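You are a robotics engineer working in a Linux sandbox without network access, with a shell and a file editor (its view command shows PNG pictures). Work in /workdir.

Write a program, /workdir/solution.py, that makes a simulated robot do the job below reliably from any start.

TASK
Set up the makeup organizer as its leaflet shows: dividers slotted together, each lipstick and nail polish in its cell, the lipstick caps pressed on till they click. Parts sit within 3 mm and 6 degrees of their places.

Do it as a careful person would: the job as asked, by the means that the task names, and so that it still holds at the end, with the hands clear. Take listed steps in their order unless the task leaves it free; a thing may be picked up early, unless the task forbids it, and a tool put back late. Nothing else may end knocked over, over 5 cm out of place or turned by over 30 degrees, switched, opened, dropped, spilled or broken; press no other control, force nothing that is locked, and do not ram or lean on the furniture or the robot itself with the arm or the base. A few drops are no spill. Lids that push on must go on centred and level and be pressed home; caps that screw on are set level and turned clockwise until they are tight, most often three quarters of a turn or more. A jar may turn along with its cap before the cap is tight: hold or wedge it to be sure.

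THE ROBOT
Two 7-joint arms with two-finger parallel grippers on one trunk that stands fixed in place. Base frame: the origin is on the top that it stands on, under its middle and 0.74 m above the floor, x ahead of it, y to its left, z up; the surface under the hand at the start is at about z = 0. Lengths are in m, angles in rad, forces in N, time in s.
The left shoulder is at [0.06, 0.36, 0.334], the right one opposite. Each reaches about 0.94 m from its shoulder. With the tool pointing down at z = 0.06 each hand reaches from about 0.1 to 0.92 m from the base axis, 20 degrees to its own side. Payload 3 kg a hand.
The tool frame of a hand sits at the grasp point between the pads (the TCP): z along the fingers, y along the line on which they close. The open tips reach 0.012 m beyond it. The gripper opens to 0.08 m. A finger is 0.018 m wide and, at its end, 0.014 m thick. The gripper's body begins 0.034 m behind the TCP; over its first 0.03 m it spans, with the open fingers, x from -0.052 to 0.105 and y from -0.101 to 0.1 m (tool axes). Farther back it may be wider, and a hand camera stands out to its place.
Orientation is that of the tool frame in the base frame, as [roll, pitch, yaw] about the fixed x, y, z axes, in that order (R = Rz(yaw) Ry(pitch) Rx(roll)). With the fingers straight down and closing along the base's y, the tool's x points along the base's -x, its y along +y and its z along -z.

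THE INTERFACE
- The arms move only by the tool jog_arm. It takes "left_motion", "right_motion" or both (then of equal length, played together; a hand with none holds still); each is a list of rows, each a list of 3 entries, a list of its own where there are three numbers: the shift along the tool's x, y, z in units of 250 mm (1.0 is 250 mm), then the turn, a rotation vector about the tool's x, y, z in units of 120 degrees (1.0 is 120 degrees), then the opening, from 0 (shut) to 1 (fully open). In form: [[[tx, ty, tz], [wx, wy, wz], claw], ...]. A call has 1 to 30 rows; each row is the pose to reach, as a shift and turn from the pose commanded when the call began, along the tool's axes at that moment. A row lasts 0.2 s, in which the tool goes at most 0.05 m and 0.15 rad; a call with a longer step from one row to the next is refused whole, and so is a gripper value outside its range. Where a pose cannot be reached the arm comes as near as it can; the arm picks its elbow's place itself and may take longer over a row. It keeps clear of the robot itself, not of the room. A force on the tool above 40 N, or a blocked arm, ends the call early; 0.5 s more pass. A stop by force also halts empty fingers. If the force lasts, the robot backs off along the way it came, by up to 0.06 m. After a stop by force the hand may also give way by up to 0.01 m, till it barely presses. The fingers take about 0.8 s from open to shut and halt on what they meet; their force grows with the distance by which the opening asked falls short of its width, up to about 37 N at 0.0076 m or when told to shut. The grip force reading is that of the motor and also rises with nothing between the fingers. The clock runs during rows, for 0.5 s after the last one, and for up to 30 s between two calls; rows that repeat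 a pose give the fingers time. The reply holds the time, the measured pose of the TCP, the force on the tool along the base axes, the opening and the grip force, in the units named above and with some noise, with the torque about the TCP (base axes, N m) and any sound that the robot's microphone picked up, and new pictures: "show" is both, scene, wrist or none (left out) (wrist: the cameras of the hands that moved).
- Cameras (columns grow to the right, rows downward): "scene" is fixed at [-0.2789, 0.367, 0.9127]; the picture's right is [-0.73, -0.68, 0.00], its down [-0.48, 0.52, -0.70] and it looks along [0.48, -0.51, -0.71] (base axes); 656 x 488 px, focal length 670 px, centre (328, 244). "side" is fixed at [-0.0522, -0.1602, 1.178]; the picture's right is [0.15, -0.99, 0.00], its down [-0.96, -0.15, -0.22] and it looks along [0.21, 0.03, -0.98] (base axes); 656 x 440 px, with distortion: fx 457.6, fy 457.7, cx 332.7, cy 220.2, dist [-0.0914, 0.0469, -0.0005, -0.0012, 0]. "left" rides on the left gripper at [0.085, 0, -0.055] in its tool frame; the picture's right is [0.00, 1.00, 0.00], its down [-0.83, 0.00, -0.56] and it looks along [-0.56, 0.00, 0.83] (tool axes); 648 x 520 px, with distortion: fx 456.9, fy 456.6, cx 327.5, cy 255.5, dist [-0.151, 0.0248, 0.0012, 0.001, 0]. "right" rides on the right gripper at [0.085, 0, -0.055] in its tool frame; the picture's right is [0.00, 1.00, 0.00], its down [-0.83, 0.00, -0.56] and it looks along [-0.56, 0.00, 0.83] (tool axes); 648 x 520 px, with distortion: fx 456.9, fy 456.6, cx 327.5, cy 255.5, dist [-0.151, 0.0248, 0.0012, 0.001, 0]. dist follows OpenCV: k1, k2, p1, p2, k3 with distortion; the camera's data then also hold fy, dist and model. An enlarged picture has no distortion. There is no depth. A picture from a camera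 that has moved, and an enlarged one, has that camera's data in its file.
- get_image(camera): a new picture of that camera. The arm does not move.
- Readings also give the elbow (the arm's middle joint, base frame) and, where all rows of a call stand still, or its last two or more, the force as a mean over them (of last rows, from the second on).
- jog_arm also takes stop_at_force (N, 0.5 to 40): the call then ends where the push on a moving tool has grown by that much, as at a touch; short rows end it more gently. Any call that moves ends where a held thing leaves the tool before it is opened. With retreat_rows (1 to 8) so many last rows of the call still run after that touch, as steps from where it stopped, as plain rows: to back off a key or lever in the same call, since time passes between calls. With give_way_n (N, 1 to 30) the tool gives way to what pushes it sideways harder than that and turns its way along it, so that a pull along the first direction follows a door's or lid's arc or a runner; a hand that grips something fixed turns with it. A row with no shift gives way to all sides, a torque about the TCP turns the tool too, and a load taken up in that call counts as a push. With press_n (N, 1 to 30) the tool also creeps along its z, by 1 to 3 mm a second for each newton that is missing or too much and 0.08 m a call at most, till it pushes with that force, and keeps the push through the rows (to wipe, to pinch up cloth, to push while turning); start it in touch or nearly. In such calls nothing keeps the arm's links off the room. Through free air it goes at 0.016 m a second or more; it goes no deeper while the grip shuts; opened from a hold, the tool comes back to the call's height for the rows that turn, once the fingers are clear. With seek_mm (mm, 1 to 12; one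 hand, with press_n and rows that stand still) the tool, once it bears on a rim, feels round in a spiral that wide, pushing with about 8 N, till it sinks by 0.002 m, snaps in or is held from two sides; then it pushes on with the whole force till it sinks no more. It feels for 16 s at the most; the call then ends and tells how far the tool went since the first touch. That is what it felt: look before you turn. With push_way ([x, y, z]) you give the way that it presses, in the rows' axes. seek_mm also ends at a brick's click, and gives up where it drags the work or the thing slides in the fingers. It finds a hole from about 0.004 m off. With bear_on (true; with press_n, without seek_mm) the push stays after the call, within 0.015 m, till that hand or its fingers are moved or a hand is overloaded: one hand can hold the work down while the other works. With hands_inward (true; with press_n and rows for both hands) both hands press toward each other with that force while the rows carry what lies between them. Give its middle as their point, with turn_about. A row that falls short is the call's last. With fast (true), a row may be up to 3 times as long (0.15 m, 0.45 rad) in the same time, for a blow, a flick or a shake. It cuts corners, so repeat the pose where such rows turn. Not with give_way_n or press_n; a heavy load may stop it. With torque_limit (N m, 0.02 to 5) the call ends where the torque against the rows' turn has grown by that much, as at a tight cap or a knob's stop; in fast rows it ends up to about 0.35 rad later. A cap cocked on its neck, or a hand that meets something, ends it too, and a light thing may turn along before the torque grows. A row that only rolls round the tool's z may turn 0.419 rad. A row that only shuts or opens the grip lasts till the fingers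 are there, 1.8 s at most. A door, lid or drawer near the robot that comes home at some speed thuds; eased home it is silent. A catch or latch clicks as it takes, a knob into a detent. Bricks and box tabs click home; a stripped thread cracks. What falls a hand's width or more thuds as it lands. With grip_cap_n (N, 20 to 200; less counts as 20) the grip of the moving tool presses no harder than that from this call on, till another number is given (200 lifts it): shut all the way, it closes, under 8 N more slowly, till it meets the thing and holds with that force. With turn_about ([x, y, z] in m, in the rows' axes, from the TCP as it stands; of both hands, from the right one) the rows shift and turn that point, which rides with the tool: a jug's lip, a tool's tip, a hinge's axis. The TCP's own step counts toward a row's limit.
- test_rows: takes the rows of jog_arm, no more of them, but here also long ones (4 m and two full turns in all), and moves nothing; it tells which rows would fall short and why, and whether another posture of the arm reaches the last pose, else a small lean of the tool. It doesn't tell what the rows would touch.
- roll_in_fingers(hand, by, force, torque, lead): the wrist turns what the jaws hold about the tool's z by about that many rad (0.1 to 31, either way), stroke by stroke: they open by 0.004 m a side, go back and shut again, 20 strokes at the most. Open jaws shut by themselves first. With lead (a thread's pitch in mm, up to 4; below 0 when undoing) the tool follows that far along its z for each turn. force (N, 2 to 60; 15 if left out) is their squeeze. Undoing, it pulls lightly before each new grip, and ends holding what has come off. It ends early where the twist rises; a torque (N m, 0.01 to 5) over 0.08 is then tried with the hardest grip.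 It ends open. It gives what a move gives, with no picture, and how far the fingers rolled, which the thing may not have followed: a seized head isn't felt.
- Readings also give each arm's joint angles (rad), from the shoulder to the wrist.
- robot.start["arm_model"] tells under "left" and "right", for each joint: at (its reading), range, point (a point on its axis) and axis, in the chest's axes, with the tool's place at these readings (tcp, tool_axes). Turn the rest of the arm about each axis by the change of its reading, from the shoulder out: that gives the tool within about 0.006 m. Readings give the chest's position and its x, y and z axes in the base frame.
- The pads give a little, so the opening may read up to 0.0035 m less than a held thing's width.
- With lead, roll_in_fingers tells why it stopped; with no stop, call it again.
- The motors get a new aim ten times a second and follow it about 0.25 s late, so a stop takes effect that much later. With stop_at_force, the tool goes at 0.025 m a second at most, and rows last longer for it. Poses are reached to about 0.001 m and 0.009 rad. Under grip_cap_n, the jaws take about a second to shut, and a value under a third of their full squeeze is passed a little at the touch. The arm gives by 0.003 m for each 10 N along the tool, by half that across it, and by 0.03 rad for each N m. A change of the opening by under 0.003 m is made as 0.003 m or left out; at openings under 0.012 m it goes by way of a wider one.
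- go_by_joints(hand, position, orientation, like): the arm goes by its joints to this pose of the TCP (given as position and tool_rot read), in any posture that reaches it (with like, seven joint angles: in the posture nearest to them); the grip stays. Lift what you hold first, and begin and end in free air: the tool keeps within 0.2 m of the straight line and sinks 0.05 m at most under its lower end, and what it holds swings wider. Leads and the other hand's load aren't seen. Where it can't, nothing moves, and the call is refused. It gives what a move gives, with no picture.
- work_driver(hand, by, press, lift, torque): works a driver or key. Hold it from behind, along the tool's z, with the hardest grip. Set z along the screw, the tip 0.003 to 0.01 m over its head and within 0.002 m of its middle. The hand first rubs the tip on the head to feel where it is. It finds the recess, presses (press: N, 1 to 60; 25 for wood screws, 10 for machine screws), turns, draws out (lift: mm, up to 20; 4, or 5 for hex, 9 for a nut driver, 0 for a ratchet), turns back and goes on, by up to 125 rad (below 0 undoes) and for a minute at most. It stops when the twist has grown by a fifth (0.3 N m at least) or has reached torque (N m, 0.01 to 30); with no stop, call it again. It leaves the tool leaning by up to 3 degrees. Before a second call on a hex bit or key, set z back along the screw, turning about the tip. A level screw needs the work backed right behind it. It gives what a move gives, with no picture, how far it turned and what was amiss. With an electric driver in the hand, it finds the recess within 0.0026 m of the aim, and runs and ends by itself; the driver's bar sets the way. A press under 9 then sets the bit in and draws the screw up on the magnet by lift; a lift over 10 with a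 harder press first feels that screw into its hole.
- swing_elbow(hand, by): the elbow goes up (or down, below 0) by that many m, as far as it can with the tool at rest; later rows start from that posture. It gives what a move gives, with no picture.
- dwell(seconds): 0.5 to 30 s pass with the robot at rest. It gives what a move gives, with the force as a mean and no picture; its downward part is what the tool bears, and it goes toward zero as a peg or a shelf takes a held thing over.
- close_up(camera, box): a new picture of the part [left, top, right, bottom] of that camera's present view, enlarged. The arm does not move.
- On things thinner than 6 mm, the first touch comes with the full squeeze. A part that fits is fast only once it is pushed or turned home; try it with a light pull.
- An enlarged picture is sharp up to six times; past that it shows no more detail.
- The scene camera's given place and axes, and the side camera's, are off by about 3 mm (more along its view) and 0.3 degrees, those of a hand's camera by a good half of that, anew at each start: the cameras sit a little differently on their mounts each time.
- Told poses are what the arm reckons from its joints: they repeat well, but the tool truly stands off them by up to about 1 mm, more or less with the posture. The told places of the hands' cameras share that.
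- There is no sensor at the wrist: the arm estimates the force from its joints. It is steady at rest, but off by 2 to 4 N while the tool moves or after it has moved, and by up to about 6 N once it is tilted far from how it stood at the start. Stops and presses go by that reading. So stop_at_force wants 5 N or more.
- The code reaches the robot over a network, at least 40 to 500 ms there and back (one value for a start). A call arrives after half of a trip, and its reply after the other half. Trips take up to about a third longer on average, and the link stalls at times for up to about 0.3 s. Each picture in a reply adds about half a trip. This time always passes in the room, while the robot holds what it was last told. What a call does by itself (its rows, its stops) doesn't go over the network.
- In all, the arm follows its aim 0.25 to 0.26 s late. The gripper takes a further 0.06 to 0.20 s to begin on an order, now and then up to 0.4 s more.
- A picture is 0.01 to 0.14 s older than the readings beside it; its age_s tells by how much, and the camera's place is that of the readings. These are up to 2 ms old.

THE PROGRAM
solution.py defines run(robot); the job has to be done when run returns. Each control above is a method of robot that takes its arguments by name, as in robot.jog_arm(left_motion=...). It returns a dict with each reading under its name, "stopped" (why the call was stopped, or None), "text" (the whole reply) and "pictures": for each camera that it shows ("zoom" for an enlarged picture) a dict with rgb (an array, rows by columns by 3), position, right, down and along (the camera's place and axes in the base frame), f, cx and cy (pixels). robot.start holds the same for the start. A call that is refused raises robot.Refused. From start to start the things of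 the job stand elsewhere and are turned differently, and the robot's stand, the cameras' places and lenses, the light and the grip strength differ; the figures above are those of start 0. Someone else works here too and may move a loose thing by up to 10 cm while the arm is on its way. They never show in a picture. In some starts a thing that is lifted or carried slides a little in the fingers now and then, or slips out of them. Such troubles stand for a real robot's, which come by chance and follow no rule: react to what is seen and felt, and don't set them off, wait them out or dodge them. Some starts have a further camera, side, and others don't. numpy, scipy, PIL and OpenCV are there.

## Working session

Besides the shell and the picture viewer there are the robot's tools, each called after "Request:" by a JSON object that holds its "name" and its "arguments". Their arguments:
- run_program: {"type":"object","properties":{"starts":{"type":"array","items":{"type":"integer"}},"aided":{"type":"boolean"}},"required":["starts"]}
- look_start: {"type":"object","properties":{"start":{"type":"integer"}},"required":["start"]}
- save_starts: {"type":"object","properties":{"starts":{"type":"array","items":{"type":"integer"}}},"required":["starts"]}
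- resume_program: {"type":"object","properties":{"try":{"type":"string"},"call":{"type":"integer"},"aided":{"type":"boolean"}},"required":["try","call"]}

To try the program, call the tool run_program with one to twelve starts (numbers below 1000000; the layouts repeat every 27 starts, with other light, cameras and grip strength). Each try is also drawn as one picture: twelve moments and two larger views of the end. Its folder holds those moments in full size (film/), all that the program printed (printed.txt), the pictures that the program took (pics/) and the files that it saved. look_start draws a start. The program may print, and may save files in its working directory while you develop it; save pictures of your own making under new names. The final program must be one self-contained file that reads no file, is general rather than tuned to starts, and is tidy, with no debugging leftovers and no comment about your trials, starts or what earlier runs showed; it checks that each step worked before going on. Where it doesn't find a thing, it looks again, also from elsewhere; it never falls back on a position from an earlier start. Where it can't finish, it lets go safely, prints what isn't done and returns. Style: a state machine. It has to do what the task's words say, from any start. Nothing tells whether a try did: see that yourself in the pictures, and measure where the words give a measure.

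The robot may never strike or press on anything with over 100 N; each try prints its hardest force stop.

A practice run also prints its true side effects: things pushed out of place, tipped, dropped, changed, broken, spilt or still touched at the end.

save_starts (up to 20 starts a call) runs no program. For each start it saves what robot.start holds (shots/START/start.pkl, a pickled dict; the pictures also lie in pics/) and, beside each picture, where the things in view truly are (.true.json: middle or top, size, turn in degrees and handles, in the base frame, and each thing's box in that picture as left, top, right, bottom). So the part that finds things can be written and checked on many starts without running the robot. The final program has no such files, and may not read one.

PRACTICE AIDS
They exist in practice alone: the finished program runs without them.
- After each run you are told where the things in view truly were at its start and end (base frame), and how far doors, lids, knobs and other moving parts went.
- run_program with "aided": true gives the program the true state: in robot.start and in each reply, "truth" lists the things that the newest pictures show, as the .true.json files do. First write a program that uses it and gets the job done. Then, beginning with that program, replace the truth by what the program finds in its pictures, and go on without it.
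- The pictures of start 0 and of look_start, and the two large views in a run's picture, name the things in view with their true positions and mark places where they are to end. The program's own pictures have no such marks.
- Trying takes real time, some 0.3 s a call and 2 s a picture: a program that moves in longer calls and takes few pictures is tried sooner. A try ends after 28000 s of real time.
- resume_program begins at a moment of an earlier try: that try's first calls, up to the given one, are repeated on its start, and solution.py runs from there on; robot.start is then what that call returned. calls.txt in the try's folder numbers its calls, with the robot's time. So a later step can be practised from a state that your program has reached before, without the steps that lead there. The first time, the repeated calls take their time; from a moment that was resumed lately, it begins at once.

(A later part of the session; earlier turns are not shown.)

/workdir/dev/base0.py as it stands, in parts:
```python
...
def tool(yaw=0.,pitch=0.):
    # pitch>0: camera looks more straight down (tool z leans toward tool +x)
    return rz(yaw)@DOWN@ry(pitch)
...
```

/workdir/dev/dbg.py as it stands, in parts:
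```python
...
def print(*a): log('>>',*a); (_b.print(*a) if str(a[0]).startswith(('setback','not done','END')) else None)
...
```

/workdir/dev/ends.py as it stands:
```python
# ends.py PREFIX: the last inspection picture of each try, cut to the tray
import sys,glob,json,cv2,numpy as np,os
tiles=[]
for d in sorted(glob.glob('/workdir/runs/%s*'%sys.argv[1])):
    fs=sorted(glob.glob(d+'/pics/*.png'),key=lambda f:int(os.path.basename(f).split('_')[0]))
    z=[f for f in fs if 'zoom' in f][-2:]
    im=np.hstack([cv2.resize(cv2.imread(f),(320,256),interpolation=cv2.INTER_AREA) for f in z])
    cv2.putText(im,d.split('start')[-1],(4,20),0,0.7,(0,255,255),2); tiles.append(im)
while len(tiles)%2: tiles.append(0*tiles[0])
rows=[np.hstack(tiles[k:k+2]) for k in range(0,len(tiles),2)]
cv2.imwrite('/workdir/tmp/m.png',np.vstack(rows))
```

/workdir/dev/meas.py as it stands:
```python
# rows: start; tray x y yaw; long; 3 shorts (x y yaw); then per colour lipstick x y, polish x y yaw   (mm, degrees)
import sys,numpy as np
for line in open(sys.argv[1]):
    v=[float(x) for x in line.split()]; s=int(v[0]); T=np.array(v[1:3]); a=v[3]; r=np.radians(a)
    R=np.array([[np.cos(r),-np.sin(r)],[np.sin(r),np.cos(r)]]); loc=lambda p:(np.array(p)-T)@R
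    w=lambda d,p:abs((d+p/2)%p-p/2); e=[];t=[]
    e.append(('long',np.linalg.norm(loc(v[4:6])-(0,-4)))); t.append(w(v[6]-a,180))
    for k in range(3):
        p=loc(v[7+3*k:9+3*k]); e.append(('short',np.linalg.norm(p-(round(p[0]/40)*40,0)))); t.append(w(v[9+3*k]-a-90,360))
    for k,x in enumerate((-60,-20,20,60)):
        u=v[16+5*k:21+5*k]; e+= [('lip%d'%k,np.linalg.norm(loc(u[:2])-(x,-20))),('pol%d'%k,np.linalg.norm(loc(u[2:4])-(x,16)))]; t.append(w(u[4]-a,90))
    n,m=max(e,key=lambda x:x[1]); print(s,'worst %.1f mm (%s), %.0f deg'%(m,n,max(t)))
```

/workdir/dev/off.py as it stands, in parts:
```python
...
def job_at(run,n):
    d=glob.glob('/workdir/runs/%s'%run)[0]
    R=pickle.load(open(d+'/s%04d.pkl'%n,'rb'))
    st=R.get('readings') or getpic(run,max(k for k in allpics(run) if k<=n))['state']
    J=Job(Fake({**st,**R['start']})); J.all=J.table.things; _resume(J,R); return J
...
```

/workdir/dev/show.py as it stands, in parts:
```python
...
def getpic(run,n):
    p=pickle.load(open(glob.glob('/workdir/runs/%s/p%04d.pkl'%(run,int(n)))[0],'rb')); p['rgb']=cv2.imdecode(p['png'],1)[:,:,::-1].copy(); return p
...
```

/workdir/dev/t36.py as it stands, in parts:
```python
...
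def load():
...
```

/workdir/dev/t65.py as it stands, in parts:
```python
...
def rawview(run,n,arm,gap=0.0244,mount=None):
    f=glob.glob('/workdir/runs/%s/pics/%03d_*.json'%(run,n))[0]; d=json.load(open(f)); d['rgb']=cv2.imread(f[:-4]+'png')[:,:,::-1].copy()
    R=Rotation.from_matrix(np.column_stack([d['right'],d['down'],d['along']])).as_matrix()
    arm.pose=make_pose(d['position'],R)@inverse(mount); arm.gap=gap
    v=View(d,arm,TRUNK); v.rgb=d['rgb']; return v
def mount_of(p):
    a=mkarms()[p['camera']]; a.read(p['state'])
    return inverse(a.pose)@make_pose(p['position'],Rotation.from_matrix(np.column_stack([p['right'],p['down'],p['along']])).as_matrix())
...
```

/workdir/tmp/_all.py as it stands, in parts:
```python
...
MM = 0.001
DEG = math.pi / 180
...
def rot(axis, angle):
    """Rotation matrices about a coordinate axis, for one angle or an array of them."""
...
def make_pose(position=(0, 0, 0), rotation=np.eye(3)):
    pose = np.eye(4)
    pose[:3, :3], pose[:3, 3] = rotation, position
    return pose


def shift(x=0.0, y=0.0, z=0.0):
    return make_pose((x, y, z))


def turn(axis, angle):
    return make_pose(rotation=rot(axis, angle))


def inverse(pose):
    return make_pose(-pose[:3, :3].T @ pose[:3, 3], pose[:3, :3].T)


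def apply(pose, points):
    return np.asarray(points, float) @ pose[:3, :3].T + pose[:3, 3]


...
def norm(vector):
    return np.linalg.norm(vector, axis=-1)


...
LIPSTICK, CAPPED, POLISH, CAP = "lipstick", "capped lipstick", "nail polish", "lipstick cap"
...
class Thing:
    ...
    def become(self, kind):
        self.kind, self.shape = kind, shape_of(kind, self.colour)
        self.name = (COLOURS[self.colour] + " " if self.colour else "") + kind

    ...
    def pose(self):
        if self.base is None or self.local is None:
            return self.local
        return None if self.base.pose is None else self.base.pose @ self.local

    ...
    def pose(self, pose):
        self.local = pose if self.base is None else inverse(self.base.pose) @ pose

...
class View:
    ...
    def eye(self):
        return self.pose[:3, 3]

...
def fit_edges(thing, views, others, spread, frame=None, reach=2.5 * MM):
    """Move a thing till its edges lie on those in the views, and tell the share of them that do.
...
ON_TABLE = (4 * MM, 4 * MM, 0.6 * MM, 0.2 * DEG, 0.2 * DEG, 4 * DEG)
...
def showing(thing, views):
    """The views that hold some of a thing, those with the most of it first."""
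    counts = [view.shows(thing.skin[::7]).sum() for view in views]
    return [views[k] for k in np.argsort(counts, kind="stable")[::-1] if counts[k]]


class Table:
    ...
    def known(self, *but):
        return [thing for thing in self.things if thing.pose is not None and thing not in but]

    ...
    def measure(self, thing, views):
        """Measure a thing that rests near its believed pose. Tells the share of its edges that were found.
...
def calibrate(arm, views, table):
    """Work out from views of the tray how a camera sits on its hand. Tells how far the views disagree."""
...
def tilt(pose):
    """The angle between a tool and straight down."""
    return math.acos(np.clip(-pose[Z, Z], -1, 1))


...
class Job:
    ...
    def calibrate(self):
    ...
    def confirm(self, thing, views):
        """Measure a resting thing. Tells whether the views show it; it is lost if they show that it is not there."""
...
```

```bash
cd /workdir/dev; cat > /workdir/tmp/r050.txt <<'E'
265 386 5 11 387 1 11 387 5 101 347 -2 100 426 12 101 332 -26 325 9 -169 371 -19 364 17 -169 411 -12 403 24 11 450 -4 442 31 11
266 314 -23 102 318 -22 -78 323 -62 -167 314 -23 -168 306 16 -168 348 -77 312 -85 -77 338 -38 303 -46 -167 330 0 294 -7 103 321 40 287 32 103
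267 387 -139 5 388 -143 -175 427 -135 96 348 -142 95 388 -139 95 329 -164 325 -128 6 369 -160 366 -124 5 408 -157 406 -121 5 449 -154 446 -117 -173
295 155 -125 116 158 -124 116 155 -125 -154 173 -162 -154 137 -89 -154 200 -171 166 -186 116 181 -134 149 -150 -155 164 -99 132 -115 26 146 -62 115 -79 -63
269 348 -144 -5 348 -148 -5 308 -140 85 388 -147 85 348 -144 85 286 -159 290 -123 -94 326 -163 330 -127 174 365 -167 369 -130 -5 407 -170 410 -134 174
271 233 -134 -8 233 -138 172 234 -134 81 273 -140 82 194 -128 81 172 -144 176 -109 -98 210 -151 217 -115 171 251 -157 256 -121 81 290 -163 296 -128 172
272 299 -45 81 302 -45 -99 305 -5 172 293 -84 171 298 -45 172 310 -107 273 -101 -10 313 -66 280 -62 82 321 -29 286 -22 81 328 12 292 16 -98
273 288 -88 -63 284 -91 117 269 -53 28 288 -88 27 306 -124 27 243 -44 275 -27 118 261 -79 293 -64 117 281 -114 310 -100 27 298 -151 330 -134 118
274 347 -112 41 350 -115 -140 378 -86 131 317 -138 130 348 -112 131 314 -167 291 -139 41 344 -141 322 -113 -49 376 -114 353 -87 -140 405 -89 383 -61 131
275 321 -127 -86 317 -127 94 324 -167 4 318 -87 4 321 -127 4 297 -69 333 -66 -175 301 -106 336 -105 4 303 -150 339 -146 5 305 -188 341 -186 94
276 364 -66 -83 360 -66 -83 364 -66 7 359 -26 7 368 -105 7 338 -8 374 -4 -173 342 -48 378 -44 6 346 -89 383 -84 96 351 -128 387 -123 -83
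277 316 -11 178 316 -7 178 276 -9 -92 316 -11 -92 356 -12 -92 376 7 376 -30 -2 337 8 335 -28 -92 298 10 297 -25 178 256 12 255 -24 87
E
python3 meas.py /workdir/tmp/r050.txt; python3 ends.py 050; cat ../runs/047_*/printed.txt ../runs/050_*/printed.txt | sed -E 's/(red|pink|orange|purple) //' | sort | uniq -c | sort -rn; grep -l slipped ../runs/0{47,50}_*/printed.txt | wc -l; cmp ../solution.py ../runs/050_start277/solution.py && echo same
```

```text
265 worst 2.0 mm (lip2), 1 deg
266 worst 2.0 mm (lip0), 1 deg
267 worst 1.0 mm (pol3), 2 deg
295 worst 1.1 mm (short), 1 deg
269 worst 1.8 mm (lip2), 1 deg
271 worst 2.0 mm (pol3), 1 deg
272 worst 3.2 mm (lip1), 1 deg
273 worst 2.0 mm (pol2), 1 deg
274 worst 1.4 mm (pol2), 1 deg
275 worst 2.8 mm (lip1), 1 deg
276 worst 1.5 mm (pol0), 1 deg
277 worst 2.0 mm (pol2), 1 deg
      8 setback: the short divider did not go in
      6 setback: the nail polish did not go in
      5 setback: the lipstick cap slipped out of the fingers
      4 setback: the hand met something on its way to the lipstick cap
      3 setback: the lipstick cap did not go in
      2 setback: the nail polish slipped out of the fingers
      2 setback: the long divider slipped out of the fingers
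      2 setback: the long divider did not go in
      2 setback: the lipstick cap is not where it was
      1 setback: things near the nail polish have moved
      1 setback: the left arm found no way
      1 setback: the hand met something above the lipstick cap
      1 setback: the capped lipstick slipped out of the fingers
6
same
```

View /workdir/tmp/m.png

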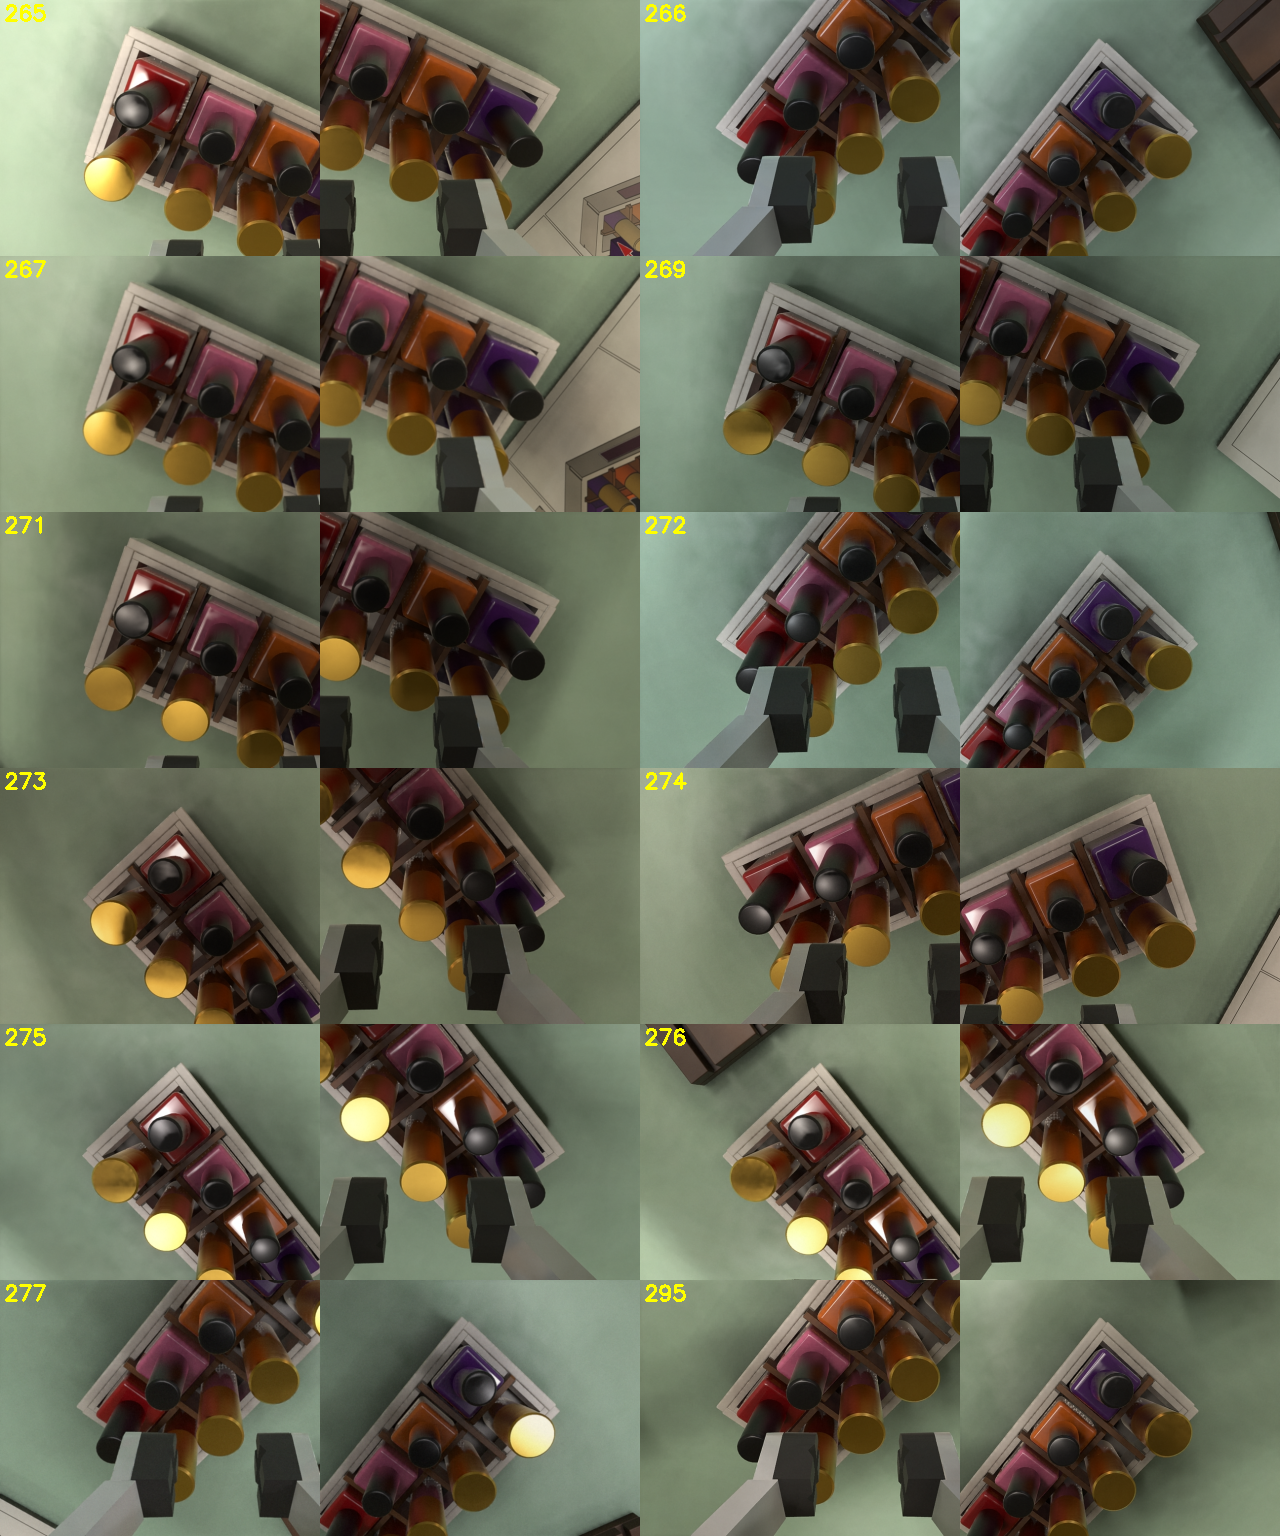

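View /workdir/runs/050_start274/film.png

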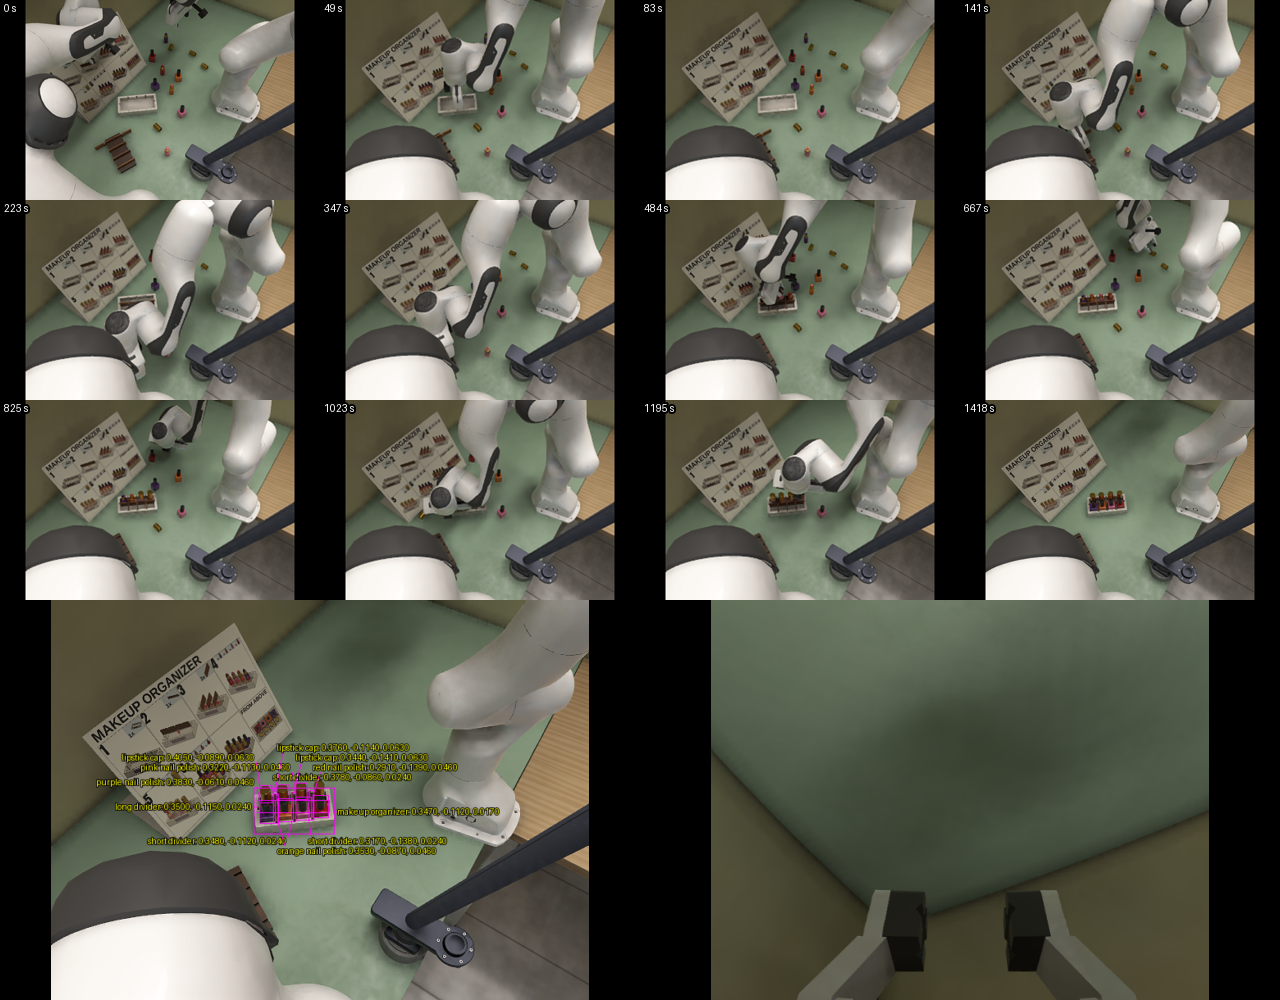

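```bash
cd /workdir; sed -n 1682,1730p solution.py; grep -n "^class Thing" -A95 solution.py | grep -n -A8 "def level\|def become\|def put_on"; cd runs; for d in 045_* 047_* 050_*; do echo -n "$d "; ls $d/pics/*.png | sed 's/.*\///;s/.png//' | sort -n | sed -n '5,26p' | sed 's/.*_//' | cut -c1 | tr -d '\n'; echo -n ' '; ls $d/pics/*.png | sed 's/.*\///;s/.png//' | sort -n | tail -8 | sed 's/.*_//' | cut -c1 | tr -d '\n'; echo -n ' inspections: '; ls $d/pics/*.png | sed 's/.*\///;s/.png//' | sort -n | sed 's/.*_//' | cut -c1 | tr -d '\n' | grep -o '[lr]zz' | wc -l; done
```

```text
    def poses(self):
        seat = self.table.tray.pose @ self.local
        if self.kind == CAP:
            seat = make_pose(apply(self.lipstick.pose, (0, 0, CAP_SEAT)), seat[:3, :3])
        return [seat @ turn(Z, yaw) for yaw in self.yaws]

    def suits(self, grasp):
        return tilt(self.poses()[0] @ inverse(grasp.hold)) < self.most_tilt

    def filled(self):
        """A stand-in for what will be in this place."""
        thing = Thing(CAPPED if self.kind == CAP else self.kind, self.colour)
        thing.base, thing.local = self.table.tray, self.local @ turn(Z, self.yaws[0])
        return thing

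    def nearest_pose(self, thing):
        """The pose in this place that a thing gets to with the least turn."""
        pose = min(self.poses(), key=lambda pose: norm(twist_between(pose, thing.pose)[3:]))
        return pose @ turn(Z, twist_between(pose, thing.pose)[5]) if thing.is_round else pose

    def miss(self, thing):
        """How far a thing is from this place: its middle in metres, and its turn in radians."""
        pose = self.nearest_pose(thing)
        return norm(thing.middle - apply(pose, thing.shape.middle)), norm(twist_between(pose, thing.pose)[3:])

    def holds(self, part):
        return part in self.parts and (np.array(self.miss(part)) < TOLERANCE[self.kind]).all()

    def is_ready(self):
        return self.table.tray.pose is not None and (self.kind != CAP or self.lipstick.base is self.table.tray)

    def occupant(self):
        return next((part for part in self.table.riders(self.table.tray) if self.is_ready() and self.holds(part)), None)

    def is_done(self):
        return self.lipstick.kind == CAPPED if self.kind == CAP else self.occupant() is not None


def leaflet_places(table):
    """The places in the order of the leaflet's steps."""
    return ([Place(table, LONG, None, 0, -4, (0, math.pi))]
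            + [Place(table, SHORT, None, x, 0, (math.pi / 2,)) for x in (0, -40, 40)]
            + [Place(table, LIPSTICK, colour, x, -20, CIRCLE) for colour, x in COLUMNS.items()]
            + [Place(table, CAP, colour, x, -20, CIRCLE) for colour, x in COLUMNS.items()]
            + [Place(table, POLISH, colour, x, 16, CIRCLE[::6]) for colour, x in COLUMNS.items()])


HOVER = 0.085
14:810-    def become(self, kind):
15-811-        self.kind, self.shape = kind, shape_of(kind, self.colour)
16-812-        self.name = (COLOURS[self.colour] + " " if self.colour else "") + kind
17-813-
18-814-    @property
19-815-    def pose(self):
20-816-        if self.base is None or self.local is None:
21-817-            return self.local
22-818-        return None if self.base.pose is None else self.base.pose @ self.local
--
28:824-    def put_on(self, base, pose):
29-825-        self.base = base
30-826-        self.pose = pose
31-827-
32-828-    def lose(self):
33-829-        self.last_seen = self.pose
34-830-        self.base = self.local = None
35-831-
36-832-    @property
--
76:872-    def level(self):
77-873-        """Take the last traces of tilt and height out of the pose of a thing that nearly rests on its base."""
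78-874-        up = self.local[Z, :3]
79-875-        axis = abs(up).argmax()
80-876-        rest = unit(up * (1, 1, 0)) if self.is_round and axis != Z else np.eye(3)[axis] * np.sign(up[axis])
81-877-        if self.kind == LEAFLET or up @ rest < math.cos(5 * DEG):
82-878-            return
83-879-        middle = shift(*self.shape.middle)
84-880-        local = self.local @ middle @ twist_pose(np.r_[0, 0, 0, np.cross(rest, up)]) @ inverse(middle)
045_start242 lllrrrrrrrrrrlllllllrz lzrzzlzz inspections: 2
045_start243 lllrrrrrrrrrrllllllllz lzlzzlzz inspections: 22
045_start244 lllrrrrrrrrrrllllllllz rzlzzlzz inspections: 2
045_start245 lllrrrrrrrrrrlllllllrz lzlzzlzz inspections: 8
045_start246 lllrrrrrrrrrrllllllllz lzrzzlzz inspections: 2
045_start247 lllrrrrrrrrrrlllllllrz lzrzzlzz inspections: 4
045_start248 lllrrrrrrrrrrllllllllz rzrzzlzz inspections: 2
045_start249 lllrrrrrrrrrrllllllllz rzrzzlzz inspections: 2
045_start250 lllrrrrrrrrrrlllllllrz lzlzzrzz inspections: 2
045_start251 lllrrrrrrrrrrlllllllrz lzlzzrzz inspections: 6
045_start252 lllrrrrrrrrrrlllllllrz lzrzzlzz inspections: 2
045_start253 lllrrrrrrrrrrlllllllrz lzlzzlzz inspections: 2
047_start254 lllrrrrrrrrrrlllllllrz rzrzzlzz inspections: 4
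047_start255 lllrrrrrrrrrrlllllllrz rzrzzlzz inspections: 2
047_start256 lllrrrrrrrrrrlllllllrz lzlzzrzz inspections: 4
047_start257 lllrrrrrrrrrrlllllllrz rzlzzlzz inspections: 2
047_start258 lllrrrrrrrrrrllllllllz lzlzzlzz inspections: 2
047_start259 lllrrrrrrrrrrllllllllz lzrzzlzz inspections: 4
047_start260 lllrrrrrrrrrrlllllllrz lzrzzlzz inspections: 2
047_start261 lllrrrrrrrrrrlllllllrz rzlzzrzz inspections: 4
047_start262 lllrrrrrrrrrrlllllllrz lzlzzrzz inspections: 2
047_start263 lllrrrrrrrrrrllllllllz rzrzzlzz inspections: 2
047_start264 lllrrrrrrrrrrlllllllrz rzrzzlzz inspections: 2
047_start270 lllrrrrrrrrrrllllllllz lzlzzlzz inspections: 2
050_start265 lllrrrrrrrrrrlllllllrz rzrzzlzz inspections: 2
050_start266 lllrrrrrrrrrrlllllllrz rzlzzlzz inspections: 4
050_start267 lllrrrrrrrrrrlllllllrz lzrzzlzz inspections: 2
050_start269 lllrrrrrrrrrrlllllllrz lzrzzlzz inspections: 2
050_start271 lllrrrrrrrrrrllllllllz rzlzzlzz inspections: 2
050_start272 lllrrrrrrrrrrlllllllrz lzlzzlzz inspections: 4
050_start273 lllrrrrrrrrrrllllllllz lzrzzlzz inspections: 2
050_start274 lllrrrrrrrrrrlllllllrz lzrzzlzz inspections: 2
050_start275 lllrrrrrrrrrrllllllllz rzrzzlzz inspections: 2
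050_start276 lllrrrrrrrrrrlllllllrz rzrzzlzz inspections: 2
050_start277 lllrrrrrrrrrrlllllllrz lzlzzrzz inspections: 2
050_start295 lllrrrrrrrrrrllllllllz lzlzzlzz inspections: 2
```

```bash
cd /workdir/dev; export OMP_NUM_THREADS=1; cat > t67.py <<'E'
from t65 import *
import os,pickle
from scipy.optimize import least_squares
ROWS={}
for r in ('045','047','050','051','052','053','054'):
    if os.path.exists('/workdir/tmp/r%s.txt'%r):
        for l in open('/workdir/tmp/r%s.txt'%r): v=[float(x) for x in l.split()]; ROWS['%s_start%d'%(r,v[0])]=np.array(v)
def truth(run):
    v=ROWS[run]; R=lambda a:rot(Z,a*DEG)[:2,:2]; w=lambda d,p:(d+p/2)%p-p/2
    xs=[round(((v[7+3*k:9+3*k]-v[1:3])@R(v[3]))[0]/40)*40 for k in range(3)]
    f=lambda p:np.r_[1.3*(p[:2]-v[1:3]),1.3*(p[2]-v[3]),p[:2]+R(p[2])@(0,-4)-v[4:6],w(v[6]-p[2],180),np.concatenate([np.r_[p[:2]+R(p[2])@(xs[k],0)-v[7+3*k:9+3*k],0.6*w(v[9+3*k]-p[2]-90,360)] for k in range(3)])]
    p=least_squares(f,v[1:4]).x
    return p,np.array([(v[16+5*k:18+5*k]-p[:2])@R(p[2])-(x,-20) for k,x in enumerate((-60,-20,20,60))])
def pics(run): return sorted((int(os.path.basename(f).split('_')[0]),f.split('_')[-1][0]) for f in glob.glob('/workdir/runs/%s/pics/*.png'%run))[4:]
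M=mount_of(getpic('046_start243',825))
def setup(run):
    J=job_at('046_start243',824); T=J.table; arms={a.name[0]:a for a in J.driver.arms}; P=pics(run); p,off=truth(run)
    who={}
    for n,c in P: last=c if c!='z' else last; who[n]=arms[last]
    V=lambda n,gap=0.0244:rawview(run,n,who[n],gap,mount=M)
    T.leaflet.pose=shift(2,2,0); T.rack.pose=shift(2,1,0); c='/workdir/tmp/cal_%s.pkl'%run
    if not os.path.exists(c):
        parts=T.parts; T.parts=[]; q={'050_start274':(385,-90,40)}.get(run,p)
        for a,ns in (('r',P[6:13]),('l',P[13:20])):
            T.tray.pose=shift(q[0]*MM,q[1]*MM,0)@turn(Z,q[2]*DEG); arms[a].mount_error=np.eye(4); vs=[V(n,0.08) for n,_ in ns]
            e=calibrate(arms[a],vs,T)
            if e>1.2*MM: print(run,a,'poor calibration',e)
        T.parts=parts; pickle.dump({a:arms[a].mount_error for a in arms},open(c,'wb'))
    for a,m in pickle.load(open(c,'rb')).items(): arms[a].mount_error=m
    T.tray.pose=shift(p[0]*MM,p[1]*MM,0)@turn(Z,p[2]*DEG)
    for pl in J.places:
        if pl.kind in(LIPSTICK,POLISH): pl.parts[0].local=pl.local.copy()
    L=[pl for pl in J.places if pl.kind==LIPSTICK]
    return J,T,V,P,L,off
def insp(J,T,V,ns,L):
    out=[]
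    for k in (0,3):
        vs=[V(n) for n in ns[k:k+3]]; J.confirm(T.tray,vs[:1]); J.confirm(T.tray,vs); row=[]
        for pl in L:
            part=pl.parts[0]; s=T.measure(part,showing(part,vs[1:])); row.append(np.r_[(part.local-pl.local)[:2,3]*1e3,s])
        out.append(row)
    return np.array(out)
if __name__=='__main__':
    import sys
    res={}
    for run in list(ROWS)[int(sys.argv[1])::2]:
        try:
            J,T,V,P,L,off=setup(run); o=insp(J,T,V,[n for n,_ in P[-6:]],L); res[run]=(off,o)
            k=norm(off).argmax(); print(run,'true',norm(off).round(1),'seen',norm(o[...,:2].mean(0)).round(1),'worst',off[k].round(1),o[0,k].round(2),o[1,k].round(2),flush=True)
        except Exception as e: print(run,'ERR',e)
    pickle.dump(res,open('/workdir/tmp/insp%s.pkl'%sys.argv[1],'wb'))
E
(./py t67.py 0 > /tmp/o0 2>&1 & sleep 3; ./py t67.py 1 > /tmp/o1 2>&1; wait); sort /tmp/o0 /tmp/o1
```

```text
045_start242 true [0.4 0.6 0.8 0.8] seen [0.1 0.5 0.8 1.1] worst [0.8 0.1] [ 0.95 -0.35  0.64] [ 0.77 -0.86  0.87]
045_start244 true [0.5 1.  1.2 0.7] seen [0.2 0.8 1.4 1.5] worst [1.2 0.1] [ 1.25 -0.72  0.62] [ 1.24 -0.38  0.58]
045_start245 true [0.4 0.7 0.3 1.7] seen [0.3 0.4 0.2 1.3] worst [-1.6  0.6] [-1.36  0.14  0.65] [-1.24 -0.12  0.73]
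045_start246 r poor calibration 0.002076399232940801
045_start246 true [0.4 0.5 2.1 1.7] seen [0.5 0.2 1.2 1. ] worst [1.7 1.3] [1.08 0.68 0.6 ] [1.14 0.27 0.71]
045_start247 true [1.1 0.2 0.8 0.4] seen [0.8 0.4 0.7 0.5] worst [1.1 0.3] [0.81 0.1  0.54] [0.75 0.1  0.68]
045_start248 true [1.5 1.4 0.5 1. ] seen [1.1 0.9 0.5 1.1] worst [1.2 0.9] [0.55 0.67 0.68] [1.27 0.45 0.72]
045_start249 true [0.6 0.3 1.2 0.6] seen [0.5 0.7 1.3 1. ] worst [ 0.9 -0.8] [ 1.13 -0.2   0.65] [ 1.22 -0.85  0.71]
045_start250 true [0.7 0.8 0.4 0.3] seen [0.1 0.7 0.5 0.3] worst [0.7 0.3] [ 0.73 -0.    0.76] [ 0.62 -0.11  0.69]
045_start251 true [0.9 0.6 1.4 1. ] seen [0.6 0.9 1.5 1. ] worst [ 0.6 -1.3] [ 0.87 -1.28  0.65] [ 0.82 -1.23  0.59]
045_start252 true [0.6 0.7 0.4 1. ] seen [1.2 0.2 0.4 1.1] worst [-0.2 -1. ] [ 0.56 -0.97  0.76] [ 0.19 -1.    0.71]
045_start253 true [1.2 1.  0.3 0.7] seen [1.3 0.9 0.3 0.8] worst [1.  0.6] [0.62 0.99 0.63] [0.77 1.22 0.63]
047_start254 true [0.1 0.7 1.4 0.6] seen [0.2 0.6 1.3 0.3] worst [1.4 0.1] [1.06 0.92 0.58] [1.31 0.1  0.72]
047_start255 true [0.6 1.5 0.3 1.2] seen [0.9 1.2 0.4 1.2] worst [ 0.9 -1.2] [ 1.03 -0.71  0.7 ] [ 0.69 -0.9   0.75]
047_start256 true [0.4 0.3 0.7 0.6] seen [0.5 1.1 0.7 0.6] worst [-0.1 -0.7] [-0.41 -0.33  0.72] [-0.76 -0.33  0.59]
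047_start257 true [0.2 1.2 1.6 1.2] seen [0.5 1.1 1.9 1. ] worst [-0.1 -1.6] [-0.39 -1.83  0.68] [-0.34 -1.88  0.62]
047_start258 true [1.2 1.7 0.7 0.7] seen [1.2 1.4 1.1 0.8] worst [1.6 0.4] [1.27 0.22 0.65] [1.52 0.11 0.75]
047_start259 true [0.5 0.3 0.6 1.2] seen [0.3 0.6 0.6 0.6] worst [-0.3 -1.1] [-0.18 -0.2   0.66] [-0.5  -0.71  0.75]
047_start260 true [0.  1.2 0.4 2.5] seen [0.6 0.8 0.8 1.6] worst [ 2.3 -1. ] [ 1.58 -0.2   0.63] [ 1.53 -0.83  0.89]
047_start261 true [1.5 0.7 0.8 0.6] seen [1.5 0.4 0.9 0.5] worst [-1.1 -1.1] [-1.06 -0.74  0.63] [-0.98 -1.41  0.79]
047_start262 true [0.1 0.8 0.4 0.4] seen [0.5 0.4 0.2 0.1] worst [0.  0.8] [-0.26  0.45  0.74] [-0.16  0.12  0.75]
047_start263 true [1.3 0.9 0.3 0.5] seen [1.2 1.  0.8 0.4] worst [-0.  -1.3] [-0.45 -1.1   0.71] [-0.12 -1.33  0.74]
047_start264 true [0.9 0.9 1.5 1.1] seen [0.2 0.8 1.3 0.9] worst [-1.3  0.7] [-1.03  0.96  0.67] [-0.51  1.22  0.49]
047_start270 true [0.7 0.5 1.6 1.6] seen [1.  0.5 1.2 1.1] worst [-1.6  0. ] [-1.23  0.17  0.71] [-1.14  0.12  0.63]
050_start265 true [0.9 0.8 1.6 1.1] seen [1.1 1.2 1.5 0.9] worst [ 1.  -1.3] [ 0.66 -1.16  0.66] [ 0.7  -1.44  0.61]
050_start266 true [1.7 0.3 0.9 0.2] seen [0.7 0.5 0.9 0.7] worst [ 0.1 -1.7] [-0.17 -0.69  0.74] [-0.11 -0.64  0.76]
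050_start267 true [0.5 0.6 1.2 0.6] seen [0.4 0.3 0.4 1.5] worst [-1.2  0.1] [-0.46 -0.2   0.62] [-0.2  -0.1   0.57]
050_start269 true [0.7 1.1 2.  1.4] seen [0.4 0.6 1.5 1.3] worst [-1.1 -1.6] [-0.87 -1.22  0.63] [-1.21 -0.98  0.58]
050_start271 true [1.4 0.8 0.7 0.6] seen [0.7 0.4 0.6 1.1] worst [0.6 1.3] [0.79 0.3  0.72] [0.53 0.32 0.7 ]
050_start272 true [0.7 2.8 1.1 0.6] seen [0.9 2.  1.1 0.5] worst [1.2 2.6] [0.28 2.2  0.82] [0.31 1.85 0.7 ]
050_start273 true [0.5 0.8 2.3 0.6] seen [0.8 0.5 1.6 0.9] worst [-0.3  2.3] [-0.5   1.68  0.66] [-0.5   1.38  0.68]
050_start274 true [1.2 1.5 0.4 1.3] seen [1.1 0.8 0.9 1. ] worst [-1.5  0.2] [-0.71 -0.11  0.68] [-0.94 -0.17  0.72]
050_start275 true [0.5 2.8 1.8 0.4] seen [0.8 2.1 1.6 0.4] worst [-2.3  1.5] [-2.03  1.26  0.77] [-1.23  1.45  0.72]
050_start276 true [1.4 0.5 1.1 0.3] seen [0.5 0.6 1.  0.9] worst [-0.4  1.3] [-0.22  0.54  0.64] [-0.2   0.45  0.74]
050_start277 true [0.6 0.6 1.3 1. ] seen [0.2 0.8 1.2 1.2] worst [-1.3 -0.2] [-1.24 -0.34  0.62] [-1.11 -0.27  0.64]
050_start295 true [1.  0.8 0.4 0.8] seen [1.2 0.3 0.8 0.3] worst [-0.9 -0.5] [-0.97 -0.71  0.74] [-1.1  -0.61  0.77]
```

```bash
cd /workdir/dev; export OMP_NUM_THREADS=1; cat > /tmp/a.py <<'E'
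from t67 import *
import sys
res={**pickle.load(open('/workdir/tmp/insp0.pkl','rb')),**pickle.load(open('/workdir/tmp/insp1.pkl','rb'))}
if sys.argv[1]=='0':
    t=np.concatenate([r[0] for r in res.values()]); s=np.concatenate([r[1][...,:2].mean(0) for r in res.values()]); d=np.concatenate([r[1][0,:,:2]-r[1][1,:,:2] for r in res.values()])
    print('true mean',t.mean(0),'sd',t.std(0),'seen-true',(s-t).mean(0),(s-t).std(0),'true on seen',[np.polyfit(s[:,k],t[:,k],1) for k in (0,1)],'sides',d.mean(0),d.std(0))
out={}
for run in list(ROWS)[int(sys.argv[1])::2]:
    J,T,V,P,L,off=setup(run); ns=[n for n,_ in P[-6:]]; o=[]
    for k in (0,3):
        vs=[V(n) for n in ns[k:k+3]]; J.confirm(T.tray,vs[:1]); J.confirm(T.tray,vs); row=[]
        for pl in L:
            part=pl.parts[0]; part.local=pl.local.copy(); r=[]
            for it in range(3):
                sp=T.measure(part,showing(part,vs[1:])); r.append(np.r_[(apply(part.local,part.shape.middle)-apply(pl.local,part.shape.middle))*1e3,sp])
            row.append(r)
        o.append(row)
    out[run]=(off,np.array(o))
pickle.dump(out,open('/workdir/tmp/it%s.pkl'%sys.argv[1],'wb'))
E
(./py /tmp/a.py 0 & sleep 3; ./py /tmp/a.py 1; wait); python3 - <<'E'
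import pickle,numpy as np
np.set_printoptions(precision=2,suppress=True,linewidth=150)
res={**pickle.load(open('/workdir/tmp/it0.pkl','rb')),**pickle.load(open('/workdir/tmp/it1.pkl','rb'))}
t=np.concatenate([r[0] for r in res.values()]); o=np.concatenate([r[1] for r in res.values()],1); n=lambda a:np.linalg.norm(a,axis=-1)
for it in range(3):
    s=o[:,:,it,:2].mean(0); print(it,'err',(s-t).mean(0),(s-t).std(0),'slope',np.array([np.polyfit(s[:,k],t[:,k],1)[0] for k in (0,1)]),'sides',(o[0,:,it,:2]-t).std(0),(o[1,:,it,:2]-t).std(0),'z',o[:,:,it,2].mean(),o[:,:,it,2].std())
    k=np.argsort(-n(s))[:14]; print('  seen',n(s)[k],'\n  true',n(t)[k])
E
```

```text
true mean [ 0.104 -0.023] sd [0.763 0.69 ] seen-true [-0.062 -0.111] [0.374 0.421] true on seen [array([1.026, 0.061]), array([0.873, 0.094])] sides [-0.023  0.126] [0.274 0.296]
0 err [-0.06 -0.06] [0.38 0.41] slope [1.04 0.97] sides [0.4  0.41] [0.41 0.46] z 0.06650664354877117 0.11608061946991065
  seen [2.05 2.03 1.61 1.6  1.58 1.47 1.41 1.39 1.37 1.36 1.36 1.35 1.35 1.32] 
  true [2.77 2.83 2.31 1.63 1.77 2.47 1.41 1.62 1.43 1.66 1.55 1.25 2.13 0.73]
1 err [-0.05 -0.08] [0.38 0.42] slope [0.96 0.86] sides [0.41 0.42] [0.42 0.49] z 0.02464655591729354 0.07844316593338024
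  seen [2.23 2.13 2.09 1.73 1.7  1.7  1.54 1.54 1.54 1.5  1.48 1.46 1.41 1.41] 
  true [2.77 2.83 1.63 2.47 2.31 1.77 1.55 1.62 0.73 1.25 1.41 0.58 2.13 1.43]
2 err [-0.05 -0.09] [0.38 0.43] slope [0.94 0.85] sides [0.41 0.42] [0.42 0.5 ] z 0.017582612580193682 0.07985580940963616
  seen [2.25 2.18 2.14 1.79 1.72 1.71 1.58 1.58 1.56 1.53 1.5  1.48 1.42 1.42] 
  true [2.77 1.63 2.83 2.47 1.77 2.31 0.73 1.55 1.62 1.25 0.58 1.41 1.21 2.13]
```

```bash
cd /workdir/dev; export OMP_NUM_THREADS=1; cat > /tmp/a.py <<'E'
from t67 import *
import sys
for run,k in [('050_start272',1),('050_start275',1),('047_start260',3),('050_start273',2)][int(sys.argv[1])::2]:
    J,T,V,P,L,off=setup(run); pl=L[k]; part=pl.parts[0]; print(run,part.name,off[k].round(1))
    T.parts=[p for p in T.parts if p.is_divider]+[part]; t0=T.tray.pose; seat=(t0@pl.local)[:3,3]
    for i,(n,c) in enumerate(P[50:-1],50):
        if c=='z' or P[i+1][1]!='z': continue
        d=json.load(open(glob.glob('/workdir/runs/%s/pics/%03d_*.json'%(run,n))[0])); R=np.column_stack([d['right'],d['down'],d['along']]); tool=make_pose(d['position'],R)@inverse(M)
        if norm((tool[:3,3]-seat)[:2])>0.012: continue
        v=V(n); z=V(n+1); T.tray.pose=t0; st=T.measure(T.tray,[v]); r=[]
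        for kind in (LIPSTICK,CAPPED):
            part.become(kind); part.local=pl.local.copy(); s=fit_edges(part,[z],T.known(part),ON_TABLE,reach=2.5*MM); r.append('%.2f %s'%(s,((part.local-pl.local)[:2,3]*1e3).round(1)))
        lt=inverse(T.tray.pose@pl.local)@tool
        print(' ',n,c,'tool',(lt[:3,3]*1e3).round(1),'tilt %.0f'%(tilt(tool)/DEG),'y',lt[:2,Y].round(1),'tray %.2f'%st,'bare',r[0],'capped',r[1])
E
(./py /tmp/a.py 0 >/tmp/o0 & sleep 3; ./py /tmp/a.py 1 > /tmp/o1; wait); cat /tmp/o0 /tmp/o1
```

```text
050_start272 pink capped lipstick [1.2 2.6]
  354 l tool [  0.1  -2.2 137.8] tilt 25 y [-0.5  0.9] tray 0.62 bare 0.00 [0. 0.] capped 0.40 [-2.1 -1.8]
  358 l tool [ 0.3 -0.7 86.7] tilt 25 y [-0.5  0.9] tray 0.68 bare 0.30 [-1.3 -0.8] capped 0.65 [-3.1 -1.7]
  366 l tool [  0.5  -1.4 137.7] tilt 25 y [-0.5  0.9] tray 0.71 bare 0.77 [-0.8 -1.1] capped 0.34 [1.6 0.3]
  545 r tool [  4.6  -5.3 158. ] tilt 52 y [-0.5 -0.9] tray 0.51 bare 0.00 [0. 0.] capped 0.00 [0. 0.]
  549 r tool [ 4.9 -3.5 97.2] tilt 52 y [-0.5 -0.9] tray 0.61 bare 0.78 [-1.2 -1.1] capped 0.42 [-3.5  0.6]
  558 r tool [  5.3  -0.2 147.6] tilt 51 y [-0.5 -0.9] tray 0.67 bare 0.31 [-0.9 -1.3] capped 0.75 [-0.2  2. ]
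  563 r tool [ -1.   -1.2 167.7] tilt 1 y [0. 1.] tray 0.71 bare 0.23 [0.7 1.4] capped 0.80 [0.9 2.2]
  576 r tool [ -0.7   2.3 162.7] tilt 0 y [0. 1.] tray 0.73 bare 0.41 [0.6 2.3] capped 0.79 [0.6 2.3]
047_start260 purple capped lipstick [ 2.3 -1. ]
  423 l tool [ -0.   -0.8 137.3] tilt 1 y [0.5 0.9] tray 0.64 bare 0.41 [0.4 1.9] capped 0.09 [1.4 0.4]
  427 l tool [-1.  -0.7 86.2] tilt 0 y [0.5 0.9] tray 0.58 bare 0.35 [0.1 2.8] capped 0.53 [-1.4  0.3]
  435 l tool [ -0.7  -0.6 134.8] tilt 0 y [0.5 0.9] tray 0.64 bare 0.76 [ 0.4 -0.1] capped 0.43 [ 0.3 -0.3]
  761 l tool [  3.5  -2.9 146.8] tilt 52 y [-0.7 -0.7] tray 0.56 bare 0.00 [0. 0.] capped 0.00 [0. 0.]
  765 l tool [ 4.8 -3.6 86.8] tilt 52 y [-0.7 -0.7] tray 0.57 bare 0.83 [-0.8  0.5] capped 0.72 [-2.5  1.7]
  773 l tool [  6.   -2.9 136.8] tilt 52 y [-0.7 -0.7] tray 0.62 bare 0.19 [-1.1 -0.6] capped 0.76 [ 1.5 -0.4]
  778 l tool [ -1.9   0.6 167.8] tilt 0 y [1. 0.] tray 0.62 bare 0.29 [-0.7  1.8] capped 0.80 [ 2.  -1.1]
  792 l tool [  0.3  -0.  162.4] tilt 0 y [1. 0.] tray 0.61 bare 0.28 [-0.   2.1] capped 0.81 [ 2.  -0.7]
050_start275 pink capped lipstick [-2.3  1.5]
  324 l tool [  0.7  -0.7 138.4] tilt 1 y [-0.3  1. ] tray 0.68 bare 0.00 [-2.7 -0.1] capped 0.16 [-0.4 -3.1]
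  328 l tool [ 0.3 -0.8 86.5] tilt 0 y [-0.3  1. ] tray 0.68 bare 0.31 [-1.6 -0.5] capped 0.57 [-1.6 -0.5]
  337 l tool [  0.2  -0.9 138.6] tilt 0 y [-0.3  1. ] tray 0.80 bare 0.74 [-0.7  0.2] capped 0.43 [-0.7  0.2]
  572 l tool [  2.6   5.4 157.6] tilt 52 y [ 0.7 -0.7] tray 0.14 bare 0.00 [0. 0.] capped 0.00 [0. 0.]
  577 l tool [ 2.5  4.3 97.3] tilt 52 y [ 0.7 -0.7] tray 0.59 bare 0.79 [-1.3  0. ] capped 0.64 [-2.7 -1.1]
  585 l tool [  2.3   8.5 146.4] tilt 52 y [ 0.7 -0.7] tray 0.31 bare 0.16 [1.  1.6] capped 0.33 [-2.9  0. ]
  590 l tool [ -0.2  -0.5 167.4] tilt 0 y [-0.  1.] tray 0.71 bare 0.28 [1.6 1.2] capped 0.79 [-1.7  1.2]
  607 l tool [ -4.6  -1.4 158.3] tilt 1 y [-0.  1.] tray 0.75 bare 0.27 [0.9 1.1] capped 0.73 [-1.7  1.5]
050_start273 orange capped lipstick [-0.3  2.3]
  391 l tool [ -0.1   1.1 138.6] tilt 0 y [ 0.3 -1. ] tray 0.64 bare 0.44 [ 2.  -2.2] capped 0.26 [-3.2  0.5]
  395 l tool [ 0.1  0.7 87. ] tilt 0 y [ 0.3 -1. ] tray 0.66 bare 0.32 [0.5 0.9] capped 0.49 [0.5 0.5]
  404 l tool [ -0.3   1.2 135.5] tilt 0 y [ 0.3 -1. ] tray 0.70 bare 0.77 [0.7 0.6] capped 0.54 [0.7 0.6]
  619 r tool [  6.1   5.  158.4] tilt 52 y [ 0.5 -0.9] tray 0.54 bare 0.00 [0. 0.] capped 0.00 [0. 0.]
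  623 r tool [ 8.3  4.8 96.1] tilt 52 y [ 0.5 -0.9] tray 0.59 bare 0.76 [3.4 1.1] capped 0.52 [-1.8 -1.7]
  632 r tool [  7.6   6.2 148.8] tilt 52 y [ 0.5 -0.9] tray 0.56 bare 0.20 [ 1.5 -1.7] capped 0.79 [-0.2  1.1]
  640 l tool [  0.3   1.4 167.2] tilt 0 y [0.5 0.9] tray 0.66 bare 0.32 [1.7 0.2] capped 0.77 [-0.3  1.7]
  654 l tool [ -2.4   2.1 161.4] tilt 0 y [0.5 0.9] tray 0.64 bare 0.33 [2.2 0.2] capped 0.77 [0.1 1.7]
```

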